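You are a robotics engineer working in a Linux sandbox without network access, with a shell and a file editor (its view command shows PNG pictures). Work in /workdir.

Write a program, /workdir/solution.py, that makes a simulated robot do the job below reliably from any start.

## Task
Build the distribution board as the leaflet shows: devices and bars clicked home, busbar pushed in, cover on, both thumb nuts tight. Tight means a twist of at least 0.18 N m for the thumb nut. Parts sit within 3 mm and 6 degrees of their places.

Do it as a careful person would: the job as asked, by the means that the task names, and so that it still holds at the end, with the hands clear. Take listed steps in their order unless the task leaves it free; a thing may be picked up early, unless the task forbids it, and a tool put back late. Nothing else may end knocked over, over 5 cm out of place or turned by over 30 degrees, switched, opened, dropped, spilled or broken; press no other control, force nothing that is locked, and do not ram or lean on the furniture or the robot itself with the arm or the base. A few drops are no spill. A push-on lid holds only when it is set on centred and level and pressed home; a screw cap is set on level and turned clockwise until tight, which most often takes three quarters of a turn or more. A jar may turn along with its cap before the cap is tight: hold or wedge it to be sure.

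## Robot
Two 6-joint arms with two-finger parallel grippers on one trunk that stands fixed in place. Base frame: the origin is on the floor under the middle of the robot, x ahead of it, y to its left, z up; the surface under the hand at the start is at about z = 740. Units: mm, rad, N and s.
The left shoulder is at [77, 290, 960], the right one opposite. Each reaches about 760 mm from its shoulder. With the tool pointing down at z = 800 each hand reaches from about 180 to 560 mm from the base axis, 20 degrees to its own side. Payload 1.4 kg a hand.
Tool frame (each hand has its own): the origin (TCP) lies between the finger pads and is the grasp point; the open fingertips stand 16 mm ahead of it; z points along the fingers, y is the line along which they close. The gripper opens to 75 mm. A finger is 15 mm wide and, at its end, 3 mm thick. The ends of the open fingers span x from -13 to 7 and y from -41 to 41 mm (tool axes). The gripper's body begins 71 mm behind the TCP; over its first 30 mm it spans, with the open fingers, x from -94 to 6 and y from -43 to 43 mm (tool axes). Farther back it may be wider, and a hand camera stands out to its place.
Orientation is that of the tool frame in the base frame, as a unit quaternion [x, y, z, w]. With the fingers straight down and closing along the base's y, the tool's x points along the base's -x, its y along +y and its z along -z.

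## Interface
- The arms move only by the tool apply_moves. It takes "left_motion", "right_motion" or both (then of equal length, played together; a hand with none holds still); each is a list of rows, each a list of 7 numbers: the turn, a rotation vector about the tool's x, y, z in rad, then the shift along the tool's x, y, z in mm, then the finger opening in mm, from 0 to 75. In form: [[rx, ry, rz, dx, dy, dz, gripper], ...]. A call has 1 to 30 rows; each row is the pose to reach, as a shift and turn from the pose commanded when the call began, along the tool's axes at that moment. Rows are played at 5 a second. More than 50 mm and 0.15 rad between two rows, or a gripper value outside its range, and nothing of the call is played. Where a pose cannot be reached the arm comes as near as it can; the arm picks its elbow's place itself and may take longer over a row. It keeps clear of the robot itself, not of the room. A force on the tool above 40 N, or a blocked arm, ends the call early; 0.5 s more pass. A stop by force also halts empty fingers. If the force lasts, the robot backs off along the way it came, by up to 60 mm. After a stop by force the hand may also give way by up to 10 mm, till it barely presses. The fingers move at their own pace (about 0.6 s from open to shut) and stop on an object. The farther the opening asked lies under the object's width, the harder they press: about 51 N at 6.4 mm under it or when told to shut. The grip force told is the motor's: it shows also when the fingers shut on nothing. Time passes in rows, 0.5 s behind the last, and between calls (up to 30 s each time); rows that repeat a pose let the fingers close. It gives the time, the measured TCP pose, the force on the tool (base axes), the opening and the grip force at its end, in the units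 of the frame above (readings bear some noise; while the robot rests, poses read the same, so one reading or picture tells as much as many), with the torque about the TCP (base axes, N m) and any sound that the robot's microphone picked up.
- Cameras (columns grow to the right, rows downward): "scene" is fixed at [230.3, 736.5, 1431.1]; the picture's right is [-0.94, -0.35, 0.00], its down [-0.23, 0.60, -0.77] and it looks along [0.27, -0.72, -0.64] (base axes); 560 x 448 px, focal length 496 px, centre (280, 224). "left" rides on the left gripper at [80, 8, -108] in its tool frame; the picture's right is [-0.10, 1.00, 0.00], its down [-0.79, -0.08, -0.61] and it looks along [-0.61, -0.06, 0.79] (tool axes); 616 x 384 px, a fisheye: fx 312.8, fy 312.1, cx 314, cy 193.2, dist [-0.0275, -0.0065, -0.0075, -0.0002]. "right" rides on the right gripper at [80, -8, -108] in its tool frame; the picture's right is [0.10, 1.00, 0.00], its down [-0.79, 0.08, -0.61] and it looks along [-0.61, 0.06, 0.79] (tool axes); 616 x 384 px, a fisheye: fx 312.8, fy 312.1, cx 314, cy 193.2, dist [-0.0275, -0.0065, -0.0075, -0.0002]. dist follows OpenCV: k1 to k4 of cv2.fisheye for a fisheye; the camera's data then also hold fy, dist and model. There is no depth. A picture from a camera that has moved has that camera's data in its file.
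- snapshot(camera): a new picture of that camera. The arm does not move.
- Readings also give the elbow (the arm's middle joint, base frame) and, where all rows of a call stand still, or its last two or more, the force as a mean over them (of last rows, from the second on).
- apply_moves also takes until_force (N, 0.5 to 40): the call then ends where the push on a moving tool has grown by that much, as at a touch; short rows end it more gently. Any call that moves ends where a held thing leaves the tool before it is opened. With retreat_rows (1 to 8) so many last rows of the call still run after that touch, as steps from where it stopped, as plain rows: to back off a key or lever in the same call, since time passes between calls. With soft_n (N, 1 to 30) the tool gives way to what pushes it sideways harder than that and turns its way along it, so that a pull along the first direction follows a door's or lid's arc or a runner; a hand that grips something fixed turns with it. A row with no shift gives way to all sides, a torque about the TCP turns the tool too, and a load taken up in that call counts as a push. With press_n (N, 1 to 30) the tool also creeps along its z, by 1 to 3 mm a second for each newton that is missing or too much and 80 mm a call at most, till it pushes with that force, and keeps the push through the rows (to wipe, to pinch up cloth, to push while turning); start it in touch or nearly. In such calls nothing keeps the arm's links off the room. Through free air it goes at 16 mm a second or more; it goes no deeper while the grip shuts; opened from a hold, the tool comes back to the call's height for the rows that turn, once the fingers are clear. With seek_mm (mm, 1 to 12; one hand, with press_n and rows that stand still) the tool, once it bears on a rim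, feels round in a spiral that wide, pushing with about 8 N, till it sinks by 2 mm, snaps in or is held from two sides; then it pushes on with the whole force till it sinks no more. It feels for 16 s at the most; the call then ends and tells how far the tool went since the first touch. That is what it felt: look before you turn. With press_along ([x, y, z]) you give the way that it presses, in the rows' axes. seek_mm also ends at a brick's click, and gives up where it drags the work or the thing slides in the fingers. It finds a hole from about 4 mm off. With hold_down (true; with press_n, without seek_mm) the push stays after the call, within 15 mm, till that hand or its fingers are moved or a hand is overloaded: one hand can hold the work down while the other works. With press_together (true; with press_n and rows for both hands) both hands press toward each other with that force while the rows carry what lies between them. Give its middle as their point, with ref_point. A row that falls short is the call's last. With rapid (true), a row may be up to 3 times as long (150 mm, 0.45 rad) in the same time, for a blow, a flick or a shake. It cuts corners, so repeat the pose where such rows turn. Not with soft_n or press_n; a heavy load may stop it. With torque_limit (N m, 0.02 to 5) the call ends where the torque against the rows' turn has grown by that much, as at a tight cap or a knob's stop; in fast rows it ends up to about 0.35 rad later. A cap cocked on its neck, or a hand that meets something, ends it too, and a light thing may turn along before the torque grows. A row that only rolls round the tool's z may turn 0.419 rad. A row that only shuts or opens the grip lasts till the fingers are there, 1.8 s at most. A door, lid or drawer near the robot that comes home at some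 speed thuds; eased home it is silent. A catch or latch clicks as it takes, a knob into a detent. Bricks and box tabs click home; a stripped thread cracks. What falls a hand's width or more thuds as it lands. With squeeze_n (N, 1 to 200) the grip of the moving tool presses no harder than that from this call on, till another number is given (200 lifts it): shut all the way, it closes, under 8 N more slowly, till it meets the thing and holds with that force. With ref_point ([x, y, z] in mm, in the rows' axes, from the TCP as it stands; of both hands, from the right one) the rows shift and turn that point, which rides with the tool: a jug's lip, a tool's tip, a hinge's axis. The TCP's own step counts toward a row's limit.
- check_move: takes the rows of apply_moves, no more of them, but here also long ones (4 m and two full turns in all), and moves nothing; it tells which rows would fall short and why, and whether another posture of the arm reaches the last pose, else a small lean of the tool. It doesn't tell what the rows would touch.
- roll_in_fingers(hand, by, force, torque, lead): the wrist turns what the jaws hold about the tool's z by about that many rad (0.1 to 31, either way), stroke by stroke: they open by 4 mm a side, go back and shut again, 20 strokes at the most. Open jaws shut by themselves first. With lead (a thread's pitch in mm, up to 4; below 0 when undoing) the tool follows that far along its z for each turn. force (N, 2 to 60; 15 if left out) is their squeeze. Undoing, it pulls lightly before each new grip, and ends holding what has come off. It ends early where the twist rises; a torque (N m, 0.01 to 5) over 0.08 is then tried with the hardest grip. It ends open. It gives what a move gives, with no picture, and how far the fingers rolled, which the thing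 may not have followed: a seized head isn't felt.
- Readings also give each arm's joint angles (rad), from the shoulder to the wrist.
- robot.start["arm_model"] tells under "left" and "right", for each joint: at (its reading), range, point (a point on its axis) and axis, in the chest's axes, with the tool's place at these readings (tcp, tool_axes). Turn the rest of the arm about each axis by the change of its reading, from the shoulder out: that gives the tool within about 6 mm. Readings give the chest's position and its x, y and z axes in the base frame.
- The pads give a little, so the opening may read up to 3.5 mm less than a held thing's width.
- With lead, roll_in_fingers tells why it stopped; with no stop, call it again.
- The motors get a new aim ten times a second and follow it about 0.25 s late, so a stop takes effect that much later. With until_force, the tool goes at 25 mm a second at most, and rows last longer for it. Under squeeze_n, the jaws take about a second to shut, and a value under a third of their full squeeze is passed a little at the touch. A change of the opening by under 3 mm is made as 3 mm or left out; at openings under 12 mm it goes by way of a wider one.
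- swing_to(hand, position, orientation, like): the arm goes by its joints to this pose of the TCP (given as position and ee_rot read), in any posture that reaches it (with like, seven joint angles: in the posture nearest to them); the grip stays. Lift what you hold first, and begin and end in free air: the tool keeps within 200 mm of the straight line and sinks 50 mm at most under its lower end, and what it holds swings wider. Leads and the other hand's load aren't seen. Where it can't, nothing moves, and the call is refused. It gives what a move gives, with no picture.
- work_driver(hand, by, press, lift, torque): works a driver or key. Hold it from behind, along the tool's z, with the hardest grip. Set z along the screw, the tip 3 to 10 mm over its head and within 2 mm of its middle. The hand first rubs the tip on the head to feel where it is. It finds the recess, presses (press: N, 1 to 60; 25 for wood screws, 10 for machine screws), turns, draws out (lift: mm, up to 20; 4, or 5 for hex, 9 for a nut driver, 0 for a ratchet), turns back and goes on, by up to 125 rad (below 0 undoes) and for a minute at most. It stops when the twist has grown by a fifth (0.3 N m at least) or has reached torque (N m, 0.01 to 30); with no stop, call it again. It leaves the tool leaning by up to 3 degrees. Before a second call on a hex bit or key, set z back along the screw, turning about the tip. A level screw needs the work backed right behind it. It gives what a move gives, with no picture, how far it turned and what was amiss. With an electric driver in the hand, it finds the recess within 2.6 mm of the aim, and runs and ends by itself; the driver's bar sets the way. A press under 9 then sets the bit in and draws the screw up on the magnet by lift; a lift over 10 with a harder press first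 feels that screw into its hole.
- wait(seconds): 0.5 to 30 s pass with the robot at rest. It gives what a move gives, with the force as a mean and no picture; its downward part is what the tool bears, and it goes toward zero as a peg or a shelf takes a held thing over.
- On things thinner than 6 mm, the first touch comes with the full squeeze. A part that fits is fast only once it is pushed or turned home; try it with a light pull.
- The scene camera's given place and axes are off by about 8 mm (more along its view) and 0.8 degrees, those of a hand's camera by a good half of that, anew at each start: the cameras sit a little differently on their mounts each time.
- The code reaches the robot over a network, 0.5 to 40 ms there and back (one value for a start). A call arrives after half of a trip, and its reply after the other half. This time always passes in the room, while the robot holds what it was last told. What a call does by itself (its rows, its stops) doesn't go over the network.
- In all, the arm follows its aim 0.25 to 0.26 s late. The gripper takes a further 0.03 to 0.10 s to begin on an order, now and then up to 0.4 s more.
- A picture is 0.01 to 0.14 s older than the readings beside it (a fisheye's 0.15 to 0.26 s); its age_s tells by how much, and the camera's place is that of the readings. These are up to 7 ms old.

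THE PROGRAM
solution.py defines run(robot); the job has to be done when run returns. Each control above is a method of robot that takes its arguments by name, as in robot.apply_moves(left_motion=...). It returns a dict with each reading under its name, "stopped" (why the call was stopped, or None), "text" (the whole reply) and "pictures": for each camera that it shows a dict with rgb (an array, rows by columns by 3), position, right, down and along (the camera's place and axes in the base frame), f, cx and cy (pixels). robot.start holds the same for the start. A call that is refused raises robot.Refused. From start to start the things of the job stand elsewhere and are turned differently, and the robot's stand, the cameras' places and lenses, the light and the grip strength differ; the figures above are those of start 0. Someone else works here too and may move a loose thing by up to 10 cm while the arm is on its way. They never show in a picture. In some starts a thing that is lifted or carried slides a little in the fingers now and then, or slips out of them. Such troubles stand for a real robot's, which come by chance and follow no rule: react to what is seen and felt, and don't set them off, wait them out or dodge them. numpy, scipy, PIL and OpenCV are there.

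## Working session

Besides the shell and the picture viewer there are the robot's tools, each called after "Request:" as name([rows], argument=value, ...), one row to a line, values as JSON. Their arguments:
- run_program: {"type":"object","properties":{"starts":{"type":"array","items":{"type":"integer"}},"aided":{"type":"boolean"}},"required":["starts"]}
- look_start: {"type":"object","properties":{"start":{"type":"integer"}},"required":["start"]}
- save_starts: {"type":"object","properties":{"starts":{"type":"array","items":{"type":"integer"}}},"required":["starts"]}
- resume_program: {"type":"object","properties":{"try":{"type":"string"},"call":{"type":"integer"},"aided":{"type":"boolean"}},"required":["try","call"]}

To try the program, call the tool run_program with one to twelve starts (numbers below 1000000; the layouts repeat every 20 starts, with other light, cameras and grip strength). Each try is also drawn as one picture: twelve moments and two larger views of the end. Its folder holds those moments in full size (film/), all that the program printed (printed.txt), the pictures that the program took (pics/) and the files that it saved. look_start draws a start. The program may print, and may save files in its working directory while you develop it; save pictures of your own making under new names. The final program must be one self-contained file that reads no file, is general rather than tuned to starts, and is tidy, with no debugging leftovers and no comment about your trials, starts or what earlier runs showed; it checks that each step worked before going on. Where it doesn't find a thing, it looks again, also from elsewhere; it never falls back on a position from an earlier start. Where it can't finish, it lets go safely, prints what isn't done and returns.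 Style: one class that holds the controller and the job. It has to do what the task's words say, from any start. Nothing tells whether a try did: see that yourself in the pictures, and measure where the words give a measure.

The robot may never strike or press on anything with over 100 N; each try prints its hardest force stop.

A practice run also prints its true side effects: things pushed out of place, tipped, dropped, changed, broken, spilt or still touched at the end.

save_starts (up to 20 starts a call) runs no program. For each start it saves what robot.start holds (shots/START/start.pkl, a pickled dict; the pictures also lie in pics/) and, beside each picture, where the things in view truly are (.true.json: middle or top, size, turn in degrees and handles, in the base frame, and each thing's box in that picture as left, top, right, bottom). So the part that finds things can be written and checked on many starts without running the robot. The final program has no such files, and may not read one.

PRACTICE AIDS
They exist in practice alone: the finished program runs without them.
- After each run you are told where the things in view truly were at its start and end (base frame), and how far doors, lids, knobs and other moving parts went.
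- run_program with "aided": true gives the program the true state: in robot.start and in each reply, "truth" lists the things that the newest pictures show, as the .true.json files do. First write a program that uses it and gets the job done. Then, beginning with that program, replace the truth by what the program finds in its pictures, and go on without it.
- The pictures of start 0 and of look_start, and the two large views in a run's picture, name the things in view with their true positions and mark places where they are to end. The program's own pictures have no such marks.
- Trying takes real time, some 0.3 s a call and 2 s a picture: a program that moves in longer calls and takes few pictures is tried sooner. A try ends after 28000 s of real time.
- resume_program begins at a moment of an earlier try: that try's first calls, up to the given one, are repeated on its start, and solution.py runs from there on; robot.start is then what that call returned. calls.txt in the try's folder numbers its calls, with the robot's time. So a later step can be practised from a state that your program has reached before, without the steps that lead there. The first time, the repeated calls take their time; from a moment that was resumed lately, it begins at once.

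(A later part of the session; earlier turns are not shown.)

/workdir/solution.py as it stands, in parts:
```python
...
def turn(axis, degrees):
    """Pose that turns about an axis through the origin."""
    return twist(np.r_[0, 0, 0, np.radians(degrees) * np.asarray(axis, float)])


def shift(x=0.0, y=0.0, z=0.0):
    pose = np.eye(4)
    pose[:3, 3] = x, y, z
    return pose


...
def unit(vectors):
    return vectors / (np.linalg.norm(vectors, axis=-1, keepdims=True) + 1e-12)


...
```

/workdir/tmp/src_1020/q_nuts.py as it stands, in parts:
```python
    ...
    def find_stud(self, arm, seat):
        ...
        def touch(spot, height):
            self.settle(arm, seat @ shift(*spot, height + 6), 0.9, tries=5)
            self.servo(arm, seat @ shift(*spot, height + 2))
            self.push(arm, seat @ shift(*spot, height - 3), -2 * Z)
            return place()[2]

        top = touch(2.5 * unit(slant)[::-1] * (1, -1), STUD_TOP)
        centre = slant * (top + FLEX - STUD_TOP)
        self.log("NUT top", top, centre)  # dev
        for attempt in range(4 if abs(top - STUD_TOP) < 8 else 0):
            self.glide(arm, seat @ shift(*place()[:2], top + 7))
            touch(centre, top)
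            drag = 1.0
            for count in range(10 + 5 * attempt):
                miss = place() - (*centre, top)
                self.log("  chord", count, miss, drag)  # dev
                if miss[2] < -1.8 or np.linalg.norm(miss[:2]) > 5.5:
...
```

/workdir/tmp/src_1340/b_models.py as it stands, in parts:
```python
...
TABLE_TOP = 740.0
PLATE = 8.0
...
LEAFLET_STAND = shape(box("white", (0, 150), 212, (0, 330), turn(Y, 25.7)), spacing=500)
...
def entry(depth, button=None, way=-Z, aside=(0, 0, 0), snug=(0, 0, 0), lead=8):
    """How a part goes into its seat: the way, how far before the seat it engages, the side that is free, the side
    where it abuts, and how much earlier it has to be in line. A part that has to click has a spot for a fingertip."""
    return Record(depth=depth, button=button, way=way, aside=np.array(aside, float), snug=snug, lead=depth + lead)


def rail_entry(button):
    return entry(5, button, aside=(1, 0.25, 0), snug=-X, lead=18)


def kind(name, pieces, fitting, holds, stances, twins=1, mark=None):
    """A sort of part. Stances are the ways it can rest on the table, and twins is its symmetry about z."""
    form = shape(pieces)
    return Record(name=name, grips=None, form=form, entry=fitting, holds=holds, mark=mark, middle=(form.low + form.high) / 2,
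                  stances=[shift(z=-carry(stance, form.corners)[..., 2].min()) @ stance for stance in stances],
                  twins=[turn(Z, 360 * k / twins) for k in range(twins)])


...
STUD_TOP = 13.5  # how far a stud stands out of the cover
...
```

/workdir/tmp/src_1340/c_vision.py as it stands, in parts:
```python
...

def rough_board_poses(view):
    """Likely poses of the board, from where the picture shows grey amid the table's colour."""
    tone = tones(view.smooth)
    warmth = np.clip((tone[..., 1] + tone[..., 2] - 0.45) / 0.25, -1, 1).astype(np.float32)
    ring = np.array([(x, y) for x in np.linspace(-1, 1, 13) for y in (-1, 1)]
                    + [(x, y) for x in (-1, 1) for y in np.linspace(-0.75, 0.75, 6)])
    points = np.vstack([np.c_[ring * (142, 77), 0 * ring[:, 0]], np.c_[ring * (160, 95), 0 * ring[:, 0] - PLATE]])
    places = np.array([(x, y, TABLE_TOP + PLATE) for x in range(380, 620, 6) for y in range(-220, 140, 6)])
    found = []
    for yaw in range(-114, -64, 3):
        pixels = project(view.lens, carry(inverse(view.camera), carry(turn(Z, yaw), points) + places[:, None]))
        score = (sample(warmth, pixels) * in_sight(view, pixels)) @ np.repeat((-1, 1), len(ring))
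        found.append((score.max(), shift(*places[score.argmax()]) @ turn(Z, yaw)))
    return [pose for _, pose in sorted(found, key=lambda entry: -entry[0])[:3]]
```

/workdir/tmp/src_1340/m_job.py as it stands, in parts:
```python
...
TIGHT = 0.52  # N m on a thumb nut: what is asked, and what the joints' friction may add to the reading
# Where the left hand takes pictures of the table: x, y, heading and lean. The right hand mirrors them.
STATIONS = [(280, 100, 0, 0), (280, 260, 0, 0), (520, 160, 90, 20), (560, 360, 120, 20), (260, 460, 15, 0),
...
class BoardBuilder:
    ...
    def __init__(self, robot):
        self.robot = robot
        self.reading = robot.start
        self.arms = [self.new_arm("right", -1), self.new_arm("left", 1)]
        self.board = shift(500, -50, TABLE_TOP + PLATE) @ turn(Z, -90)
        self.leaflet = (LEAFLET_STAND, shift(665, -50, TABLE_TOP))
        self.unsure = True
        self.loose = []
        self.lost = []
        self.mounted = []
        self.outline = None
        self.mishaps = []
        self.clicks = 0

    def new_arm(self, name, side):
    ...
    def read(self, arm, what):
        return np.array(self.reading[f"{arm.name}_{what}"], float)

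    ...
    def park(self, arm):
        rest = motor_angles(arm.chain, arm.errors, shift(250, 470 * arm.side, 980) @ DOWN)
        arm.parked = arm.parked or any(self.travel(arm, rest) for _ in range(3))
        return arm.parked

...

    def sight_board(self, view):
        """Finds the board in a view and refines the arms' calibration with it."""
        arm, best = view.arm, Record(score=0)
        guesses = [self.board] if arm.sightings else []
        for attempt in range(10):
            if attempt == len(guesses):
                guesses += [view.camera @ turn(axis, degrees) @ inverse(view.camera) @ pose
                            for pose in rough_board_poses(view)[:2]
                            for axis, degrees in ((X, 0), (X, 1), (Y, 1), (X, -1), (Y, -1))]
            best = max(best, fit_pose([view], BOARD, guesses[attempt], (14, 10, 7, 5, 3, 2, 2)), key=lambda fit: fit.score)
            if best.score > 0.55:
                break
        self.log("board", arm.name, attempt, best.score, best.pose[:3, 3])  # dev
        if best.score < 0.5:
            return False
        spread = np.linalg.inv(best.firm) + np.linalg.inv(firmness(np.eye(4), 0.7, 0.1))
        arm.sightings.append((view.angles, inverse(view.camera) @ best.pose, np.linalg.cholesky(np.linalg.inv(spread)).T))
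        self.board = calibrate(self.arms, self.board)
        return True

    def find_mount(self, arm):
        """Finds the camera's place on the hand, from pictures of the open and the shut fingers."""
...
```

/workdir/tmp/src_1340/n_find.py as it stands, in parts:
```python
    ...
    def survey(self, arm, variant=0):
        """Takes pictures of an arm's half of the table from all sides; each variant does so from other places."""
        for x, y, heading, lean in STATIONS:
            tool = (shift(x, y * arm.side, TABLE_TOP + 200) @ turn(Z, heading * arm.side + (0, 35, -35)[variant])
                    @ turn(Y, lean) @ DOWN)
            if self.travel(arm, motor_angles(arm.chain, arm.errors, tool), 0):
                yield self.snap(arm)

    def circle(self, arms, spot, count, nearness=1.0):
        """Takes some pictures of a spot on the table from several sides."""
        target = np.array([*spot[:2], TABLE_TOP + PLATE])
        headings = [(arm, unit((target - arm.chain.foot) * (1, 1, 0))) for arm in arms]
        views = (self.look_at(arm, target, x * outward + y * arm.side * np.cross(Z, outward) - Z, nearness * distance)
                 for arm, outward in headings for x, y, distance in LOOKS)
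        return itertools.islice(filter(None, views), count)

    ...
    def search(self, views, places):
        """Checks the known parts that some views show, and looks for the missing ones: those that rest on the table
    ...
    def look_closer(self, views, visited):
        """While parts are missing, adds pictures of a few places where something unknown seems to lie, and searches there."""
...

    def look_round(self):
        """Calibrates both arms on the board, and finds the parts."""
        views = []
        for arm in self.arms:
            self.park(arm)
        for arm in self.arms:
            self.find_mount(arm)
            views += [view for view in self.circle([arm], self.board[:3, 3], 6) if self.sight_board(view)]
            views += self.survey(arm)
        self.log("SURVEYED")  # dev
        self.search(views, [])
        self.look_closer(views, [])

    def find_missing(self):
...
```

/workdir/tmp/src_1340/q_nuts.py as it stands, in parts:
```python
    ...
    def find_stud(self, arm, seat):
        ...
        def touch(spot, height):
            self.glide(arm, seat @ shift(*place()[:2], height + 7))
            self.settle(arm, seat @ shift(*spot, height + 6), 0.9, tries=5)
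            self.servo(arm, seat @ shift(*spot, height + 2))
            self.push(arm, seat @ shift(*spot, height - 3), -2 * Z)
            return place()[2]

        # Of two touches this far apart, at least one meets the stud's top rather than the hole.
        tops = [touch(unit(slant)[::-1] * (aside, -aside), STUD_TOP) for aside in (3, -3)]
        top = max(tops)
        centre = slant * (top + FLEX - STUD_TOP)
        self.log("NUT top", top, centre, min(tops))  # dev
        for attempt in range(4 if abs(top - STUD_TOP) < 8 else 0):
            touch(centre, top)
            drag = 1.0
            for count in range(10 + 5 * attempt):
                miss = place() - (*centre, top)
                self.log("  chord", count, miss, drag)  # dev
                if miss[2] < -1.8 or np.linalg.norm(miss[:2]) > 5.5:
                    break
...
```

```bash
cd /workdir && python - <<'E'
import glob,re
for f in sorted(glob.glob('runs/039_*/log.txt')):
    cur=None; out=[]
    for l in open(f):
        w=l.split()
        if len(w)<2: continue
        if w[1]=='PLAN':
            cur=w[2] if w[2] in('neutral','earth') and w[3]=='bar' else None
            if cur and 'seat' in l: out.append('| '+cur[0]+' '+w[4][0]+' lean'+w[10].split('.')[0])
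        elif cur and w[1]=='SHORT': out.append('%.1f%s'%(float(w[2]),'*' if w[4]=='True' else ''))
        elif cur and w[1]=='ENTERED': out.append('E' if w[2]=='True' else 'NO')
        elif cur and w[1]=='INSPECT': out.append('I'+l[l.index('[')+1:].split()[2])
        elif cur and w[1]=='PRESS': out.append('P')
    print(f[14:17],' '.join(out))
E
python -m pyflakes --version; python -m black --version; python -m pycodestyle --version; cat tmp/boards.json | head -c 1500
```

```text
300 | n r lean25 2.2 2.6 E I1.31 P | e r lean5 1.5 2.2 E I0.87 P
301 | n l lean30 1.0 1.6 E I1.3 P | e r lean5 0.9 1.6 E I1.11 P
302 | n l lean20 0.6 1.7 E I0.06 P | e r lean25 1.6 3.0 E I0.53 P
303 | n r lean30 2.8 3.1 E I2.92 | n r lean35 | n l lean35 -0.1 0.9 E I0.92 P | e r lean25 2.0 2.3* E I0.88
304 | n r lean30 1.5 1.7 E I0.55 P | e r lean25 1.5 2.9 E I1.54 P
305 | n r lean25 0.5 1.5 E I1.31 P | e r lean0 0.2 1.6 E I1.24 P
306 | n l lean30 0.9 2.3 E I0.84 P | e r lean25 1.3 3.5 E I0.51 P
307 | n l lean25 1.0 1.6 E I1.1 P | e r lean20 3.3 4.4 NO -0.1 0.9 E I1. P
308 | n l lean25 0.1 1.5 E I1.21 P | e r lean25 -0.4 1.2 E I0.88 P
309 | n l lean30 0.8 1.7 E I0.78 P | e r lean15 2.6 3.7 NO 2.3 2.9 E I2.29 P
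310 | n l lean30 3.7 4.0 NO 3.6 4.2 NO 3.5 4.2 NO 4.2 4.8 NO | n l lean30 0.8 2.1 E I1.25 P | e r lean20 1.1 2.2 E I1.73 P
311 | n r lean40 0.6 1.8 E I-0.47 P | e r lean25 1.6 2.3 E I1.17 P
{"0": [496.9796561778176, -84.0864511393815, -90.01610026241804], "1": [498.00439646603314, -28.366172393599427, -89.62170755461307], "2": [496.4486456662005, -28.172975844935305, -89.8328217446656], "3": [494.4916291085646, -77.47325511929934, -90.23506051338194], "4": [497.0970781731154, -82.4419956290852, -90.23069482488918], "5": [502.6558693188692, -87.15612018986867, -89.87379771836991], "6": [495.33868057619935, -29.55835718644222, -91.17163204873842], "7": [498.56280236678055, 22.763826150961133, -90.32169017819865], "8": [496.9977613958489, -28.134790803583734, -89.58941800607465], "9": [500.0825917509247, -32.06979810594562, -89.26381065561124], "10": [495.4689464877282, -32.55107406567522, -89.53779551147814], "11": [546.9417386569705, -76.84462079306397, -90.04054229793613], "12": [496.954513870849, -134.50074487843133, -89.3200531627879], "13": [494.9925200726164, 23.900770806594622, -90.58737444981102], "14": [497, 22, -90], "15": [497, 22, -90], "16": [497, -30, -90], "17": [497.3890789325771, -26.967246131952987, -90.11945742640441], "18": [497.9012687995954, -78.666718079863, -89.94330945249887], "19": [498.5506741189911, -33.73448652630238, -89.03692350879341]}
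python3.13: No module named pyflakes
python3.13: No module named black
python3.13: No module named pycodestyle
```

```bash
cd /workdir && python - <<'E'
import re
def sub(p,old,new,count=1):
    s=open('src/'+p).read(); assert old in s,(p,old); open('src/'+p,'w').write(s.replace(old,new) if count==0 else s.replace(old,new,count))
# names
s=open('src/b_models.py').read()
s=s.replace('rail_entry(','onto_rail(')
s=re.sub(r'\bentry\(','way_in(',s)
s=s.replace('def kind(name, pieces, fitting, holds','def kind(name, pieces, entry, holds').replace('entry=fitting','entry=entry')
open('src/b_models.py','w').write(s)
sub('q_nuts.py','''        tops = [touch(unit(slant)[::-1] * (aside, -aside), STUD_TOP) for aside in (3, -3)]
        top = max(tops)
''','''        top = max(touch(unit(slant)[::-1] * (aside, -aside), STUD_TOP) for aside in (3, -3))
''')
sub('q_nuts.py','top, centre, min(tops))','top, centre)')
# the board is sought around the place that is looked at
sub('c_vision.py','''def rough_board_poses(view):
    """Likely poses of the board, from where the picture shows grey amid the table's colour."""''','''def rough_board_poses(view, spot):
    """Likely poses of the board around a spot, from where the picture shows grey amid the table's colour."""''')
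sub('c_vision.py','''    places = np.array([(x, y, TABLE_TOP + PLATE) for x in range(380, 620, 6) for y in range(-220, 140, 6)])
''','''    places = np.array([(x, y, TABLE_TOP + PLATE) for x in range(-120, 121, 6) for y in range(-180, 181, 6)])
    places[:, :2] += spot
''')
sub('c_vision.py','key=lambda entry: -entry[0])[:3]]','key=lambda guess: -guess[0])[:2]]')
sub('m_job.py','''    def sight_board(self, view):
        """Finds the board in a view and refines the arms' calibration with it."""''','''    def sight_board(self, view, spot):
        """Finds the board in a view of a spot, and refines the arms' calibration with it; tells whether it did."""''')
sub('m_job.py','for pose in rough_board_poses(view)[:2]','for pose in rough_board_poses(view, spot)')
sub('m_job.py','''        self.board = shift(500, -50, TABLE_TOP + PLATE) @ turn(Z, -90)
        self.leaflet = (LEAFLET_STAND, shift(665, -50, TABLE_TOP))
        self.unsure = True
        self.loose = []
        self.lost = []
        self.mounted = []
        self.outline = None
        self.mishaps = []
        self.clicks = 0
''','''        # Till they have been seen, the board and the leaflet count only as things to keep clear of.
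        self.board = shift(*BOARD_SPOTS[0], TABLE_TOP + PLATE) @ turn(Z, -90)
        self.leaflet = (LEAFLET_STAND, shift(665, BOARD_SPOTS[0][1], TABLE_TOP))
        self.outline = None  # of the table
        self.loose, self.lost, self.mounted = [], [], []
        self.unsure = True  # whether parts may lie where none are known
        self.mishaps = []  # arms and tool poses that have failed, which plans shun
        self.clicks = 0
''')
sub('m_job.py','''# Where the left hand takes''','''BOARD_SPOTS = [(500, -50), (480, 200), (480, -280), (360, 0)]  # where the board is sought, one after another
# Where the left hand takes''')
sub('n_find.py','''    def look_round(self):
        """Calibrates both arms on the board, and finds the parts."""
        views = []
        for arm in self.arms:
            self.park(arm)
        for arm in self.arms:
            self.find_mount(arm)
            views += [view for view in self.circle([arm], self.board[:3, 3], 6) if self.sight_board(view)]
            views += self.survey(arm)
        self.log("SURVEYED")  # dev
        self.search(views, [])
        self.look_closer(views, [])
''','''    def find_board(self, arm):
        """Looks for the board till enough views show it to calibrate an arm, and gives these; gives none if that fails."""
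        views = []
        for spot in BOARD_SPOTS:
            spot = self.board[:2, 3] if any(other.sightings for other in self.arms) else spot
            views += [view for view in self.circle([arm], spot, 6 + 2 * len(views)) if self.sight_board(view, spot)]
            if len(views) >= 4:
                return views
        return []

    def look_round(self):
        """Calibrates both arms on the board, and finds the parts; tells whether the board was found."""
        views = []
        for arm in self.arms:
            self.park(arm)
        for arm in self.arms:
            self.find_mount(arm)
            sightings = self.find_board(arm)
            if not sightings:
                return False
            views += [*sightings, *self.survey(arm)]
        self.log("SURVEYED")  # dev
        self.search(views, [])
        self.look_closer(views, [])
        return True
''')
E
grep -h " board " runs/03[4-9]*/log.txt | grep -v local | awk '{print ($5<0.5)?"fail":"ok"}' | sort | uniq -c; for f in runs/03[4-9]*/log.txt; do grep " board " $f | grep -v local | awk '$5>=0.5{n[$3]++} END{printf "%d/%d ", n["right"], n["left"]}'; done; echo; python dev/build.py final; awk 'length>120' solution.py | wc -l;  awk 'length>130' solution.py | wc -l
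```

```text
    384 ok
6/6 6/6 6/6 6/6 6/6 6/6 6/6 6/6 6/6 6/6 6/6 6/6 6/6 6/6 6/6 6/6 6/6 6/6 6/6 6/6 0/0 0/0 6/6 6/6 6/6 6/6 6/6 6/6 6/6 6/6 6/6 6/6 6/6 6/6 
2328 lines
71
9
```

```bash
cd /workdir && grep -n '.\{121,\}' src/*.py | grep -v '# dev$' | sed 's/^src\///; s/_[a-z]*\.py//' 
```

```text
a:149:                  axes=pose[:3, :3] @ form.axes, points=carry(pose, form.points), tangents=form.tangents @ pose[:3, :3].T,
b:76:    return Record(name=name, grips=None, form=form, entry=entry, holds=holds, mark=mark, middle=(form.low + form.high) / 2,
b:86:    return [hold(X, 2 * half_width, y=(-24, 0, 24), z=(34,)), hold(Z, 46, np.array([-4, 0, 4]) * (half_width // 8), (-33, 33), (23,))]
b:90:    holds = [hold(Y, 44.6, x=np.arange(-6.0, 6.1, 3) * (half_width // 8), z=(59.5, 62)), hold(X, 2 * half_width, z=(56,))]
b:101:                [hold(X, 56, y=(-5, -2.5, 0, 2.5, 5), z=(8, 12, 16)), hold(Z, 21.5, (-12, 0, 12), (-5, -3, 3, 5), (10.7,)),
b:122:                [hold(Y, 52, x=(-8, -5, -2, 0, 2, 5, 8), z=(17, 25)), hold(Z, 29, (5, 7), z=(19.5,)), hold(X, 9.8, z=(22,))],
b:124:CARTRIDGE = kind("arrester cartridge", box("orange", 6.3, 17, (0, 32)) + box("green", 3.5, 7, (31.9, 32.2)), way_in(16, (0, 0, 32)),
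b:125:                 [hold(Y, 34, x=(-6, -3, 0, 3, 6), z=(16, 26, 29)), hold(Z, 32, x=(-5, -3, 3, 5), z=(16,)), hold(X, 12.6, z=(20, 24))],
b:129:              way_in(11, way=Y, aside=Z), [hold(X, 16, y=(-16, -19), z=(9, 11, 13)), hold(Y, 29, y=(-9.5,), z=(17,))], [UPRIGHT])
b:130:COVER = kind("cover", [piece for side in (-1, 1) for piece in box("white", 147, sorted((23.5 * side, 58 * side)), (0, 2.5))
b:137:           [hold(turn(Z, angle)[:3, 1], 25.3, z=(9.5, 11.5) if angle % 90 else (3, 6, 9.5, 11.5)) for angle in range(0, 180, 30)],
b:144:           *((sort, shift(-23.5 + 18 * k, 0, RAIL_LEVEL)) for k, sort in enumerate((YELLOW, BLUE, GREEN, BLUE, BLACK, GREEN))),
c:99:        return (paint[:, i] == paint[:, j]) & ((normal[:, i] * normal[:, j]).sum(1) > 0.7) & (owner[:, i] == owner[:, j])
e:32:    misses = (np.einsum("...ij,...j->...i", TONE_SCALES[light, paint], tone - LIT_TONES[light, paint]) for light in lights)
e:40:GRID = np.stack(np.meshgrid(np.arange(100, 900, CELL), np.arange(-760, 760, CELL), [TABLE_TOP], indexing="ij"), -1)[:, :, 0]
e:58:            maps[:, shown] += chances / (np.maximum(chances.max(0), likelihood(tone, PAINTS.index("white"), SHADE, MIXED)) + 2)
e:74:    inside, outside = (ndimage.distance_transform_edt(mask.reshape(xs.shape)).ravel() for mask in (reach < np.inf, reach == np.inf))
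e:76:                  for rows, count in ((np.flatnonzero(inside), 60), (np.flatnonzero((outside > 2) & (outside < 4.5)), 30)))
e:102:        for first in range(0, 360 // min(len(sort.twins), 4) if stance[2, 2] > 0.9 else 360, 90) if len(covered) else ():
e:134:    scores, poses = scan(maps, wanted, np.flatnonzero((GRID[..., 0] > 620) & (np.abs(GRID[..., 1]) < 350)), range(-25, 26))
e:210:    """Fits a guess to each view that shows it. Gives a part with the shares of its colours and edges that were found."""
e:242:                           + (mark_evidence(view, pose @ flip @ mark.pose) if mark else 0) for view, pose in part.sights)
e:266:                   if not any(clash(sort.form, guess.pose, *other) for other in others) and glance(guess, views, others) > 0.15]
f:27:    modelled = (np.array([form is not LEAFLET_STAND for form, _ in scene] + [False])[owner] & view.clear[::2, ::2].ravel()
f:33:    return Record(view=view, tone=tone, reach=reach, gains=np.float32(np.log((chances + 2) / (expected + 2)) * modelled),
f:72:            pixels = np.round(project(picture.view.lens, sight @ np.float32(picture.view.camera[:3, :3])) / 2).astype(int)
f:94:    poses = np.vstack([poses[:30], best(scattered(last[None], 2000, 20, 0.25), 6), best(scattered(flat, 30, 25, 0.03), 10)])
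m:76:        self.clicks += any(line.startswith("heard") and ("snap" in line or "click" in line) for line in reply["text"].splitlines())
m:109:        openings = np.r_[[arm.opening] * len(lead), np.broadcast_to(arm.opening if openings is None else openings, len(path))]
m:135:        return self.play(arm, self.rows_along(arm, np.linspace(angles_of(arm.chain, arm.aim), angles, 9), step), **options)
m:158:        """The motor angles that aim for a pose, and so far beyond it that a point of what is carried exerts a force there."""
m:198:        balls = [self.riding_balls(arm, openings) for openings in (np.linspace(arm.opening, opening, 4), [arm.opening], [opening])]
m:202:            tops = [self.raised(arm, angles, heights.min() + rise - height) for angles, height in zip((start, goal), heights)]
m:203:            legs = [self.rows_along(arm, np.linspace(*leg, 21), 14) for leg in (tops, (start, tops[0]), (tops[1], goal))]
m:279:        """Takes a picture of a point from a direction, at a distance or somewhat more; returns None where the arm cannot."""
m:299:            best = max(best, fit_pose([view], BOARD, guesses[attempt], (14, 10, 7, 5, 3, 2, 2)), key=lambda fit: fit.score)
m:306:        arm.sightings.append((view.angles, inverse(view.camera) @ best.pose, np.linalg.cholesky(np.linalg.inv(spread)).T))
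n:62:            if len(views_of(views, middle_of(part), 3)) == 3 and credit(examine(part, views, self.things(without=part))) < 0.33:
n:80:        """While parts are missing, adds pictures of a few places where something unknown seems to lie, and searches there."""
n:92:        """Looks for the board till enough views show it to calibrate an arm, and gives these; gives none if that fails."""
n:118:        """Looks for a lost part, first where it was and then all over; a part that is needed now is sought the longest."""
o:47:        return costs + [REGRIP * (slack(arm.chain, motor_angles(arm.chain, arm.errors, tools)) < 0.04) for arm in self.arms]
o:50:        """How far points on the table are from its edge, from all things but a part, and from the space round shunned parts."""
o:64:            sites += [site for site in (shift(*spots[merit.argmax()]) @ turn(Z, yaw) for yaw in range(0, 360, 20)) if radius < 60
o:77:                bare = np.array([self.table_cost(sites[0] @ stance @ pose, width) for pose, width in zip(grips.poses, grips.widths)])
o:89:        """The next move that brings a part toward its seat: an arm, a grip and maybe a place to set it down on the way."""
o:93:            firsts += [self.grip_costs(sort, part.pose, solids, skew) + (skew / 10) ** 2 + np.where(sort.grips.widths > 46, np.inf, 0)
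o:97:        lasts = np.array([self.seat_costs(sort, twin, self.obstacles(part, self.mounted_before(sort, seat))) for twin in twins])
o:101:            last += 45 / (stroke + 0.1) + np.linalg.norm((grips.poses @ np.r_[self.arms[0].chain.wrist, 1])[:, :2], axis=1) / 12
o:121:                exact = self.holding_cost(self.arms[side], places[spot] @ grips.poses[number], grips.widths[number], solids)
o:136:        costs = self.grip_costs(part.sort, part.pose, solids_of(self.furniture() + self.fixtures())) + part.sort.grips.costs
o:145:            best = min(best, Record(cost=costs[side, number] + 2 * REGRIP * len(parts), parts=parts), key=lambda way: way.cost)
o:149:        """The arm and the tool pose, with its tip at the origin, that can press most easily along a way at all of some spots."""
o:153:        costs = np.array([np.max([self.reach_costs(arm, shift(*spot) @ tools) for spot in spots], 0) for arm in self.arms])
o:161:            best = min(best, Record(cost=costs[side, number] + room, arm=arm, tool=tool), key=lambda option: option.cost)
o:165:        """A cost of taking a part at a pose that is low only if there are several ways, and else shrinks toward the arms."""
o:167:        return np.minimum(costs, 20).mean() + min(np.linalg.norm(arm.chain.foot - pose[:3, 3]) for arm in self.arms) / 30
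o:178:                    and all(clearance(solids, balls + np.r_[way * k / length, 0]) > needed for k in range(5, length + 15, 5))):
p:7:            best = max(best, fit_pose(views, form, start, (14, 10, 7, 5, 3, 2, 2), others, firm, expected), key=lambda fit: fit.score)
p:19:        """The pose at which a view shows a loose part, or None if it is not there any more. A hidden part is taken on trust."""
p:56:        """Brings the open hand before a loose part; gives the tool pose that takes it, or None if the move does not fit."""
p:84:        arrived = (self.settle(arm, tool @ shift(z=-22), 1.6) and np.linalg.norm(self.servo(arm, tool @ shift(z=-8))) < 9
p:116:        if not (arrived and np.isfinite(self.holding_cost(arm, shift(z=4) @ place @ arm.grip, arm.width, self.obstacles()))):
p:135:        tilted = shift(*-carry(tilted, part.sort.middle)[:2], -carry(tilted, part.sort.form.corners)[..., 2].min()) @ tilted
p:136:        places = np.concatenate([level, [shift(*carry(place, part.sort.middle)[:2], TABLE_TOP) @ turn(Z, 40 * k) @ tilted
p:160:        self.play(arm, [self.bearing(arm, shift(*share * slide.way) @ tool, -4 * Z, TIP) + arm.trim for share in shares])
p:186:        return max(postures, key=lambda angles: min(self.gap(arm, angles, solids, balls), 9, 200 * slack(arm.chain, angles)))
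q:59:        """Turns the held nut in strokes from one angle to another, by some degrees or till it resists. Gives the degrees."""
q:71:                self.play(arm, rest + back[:1] + back + back[-1:] * 4, [0] * 2 + [arm.width + SPARE] * (len(back) + 2) + [0] * 3)
q:75:        """Puts the held nut on its stud and turns it down; tells whether it is tight. One that will not run down is taken off."""
r:30:                now, later = (self.grip_costs(part.sort, part.pose, solids_of(self.furniture() + self.fixtures(mounted))).min()
```

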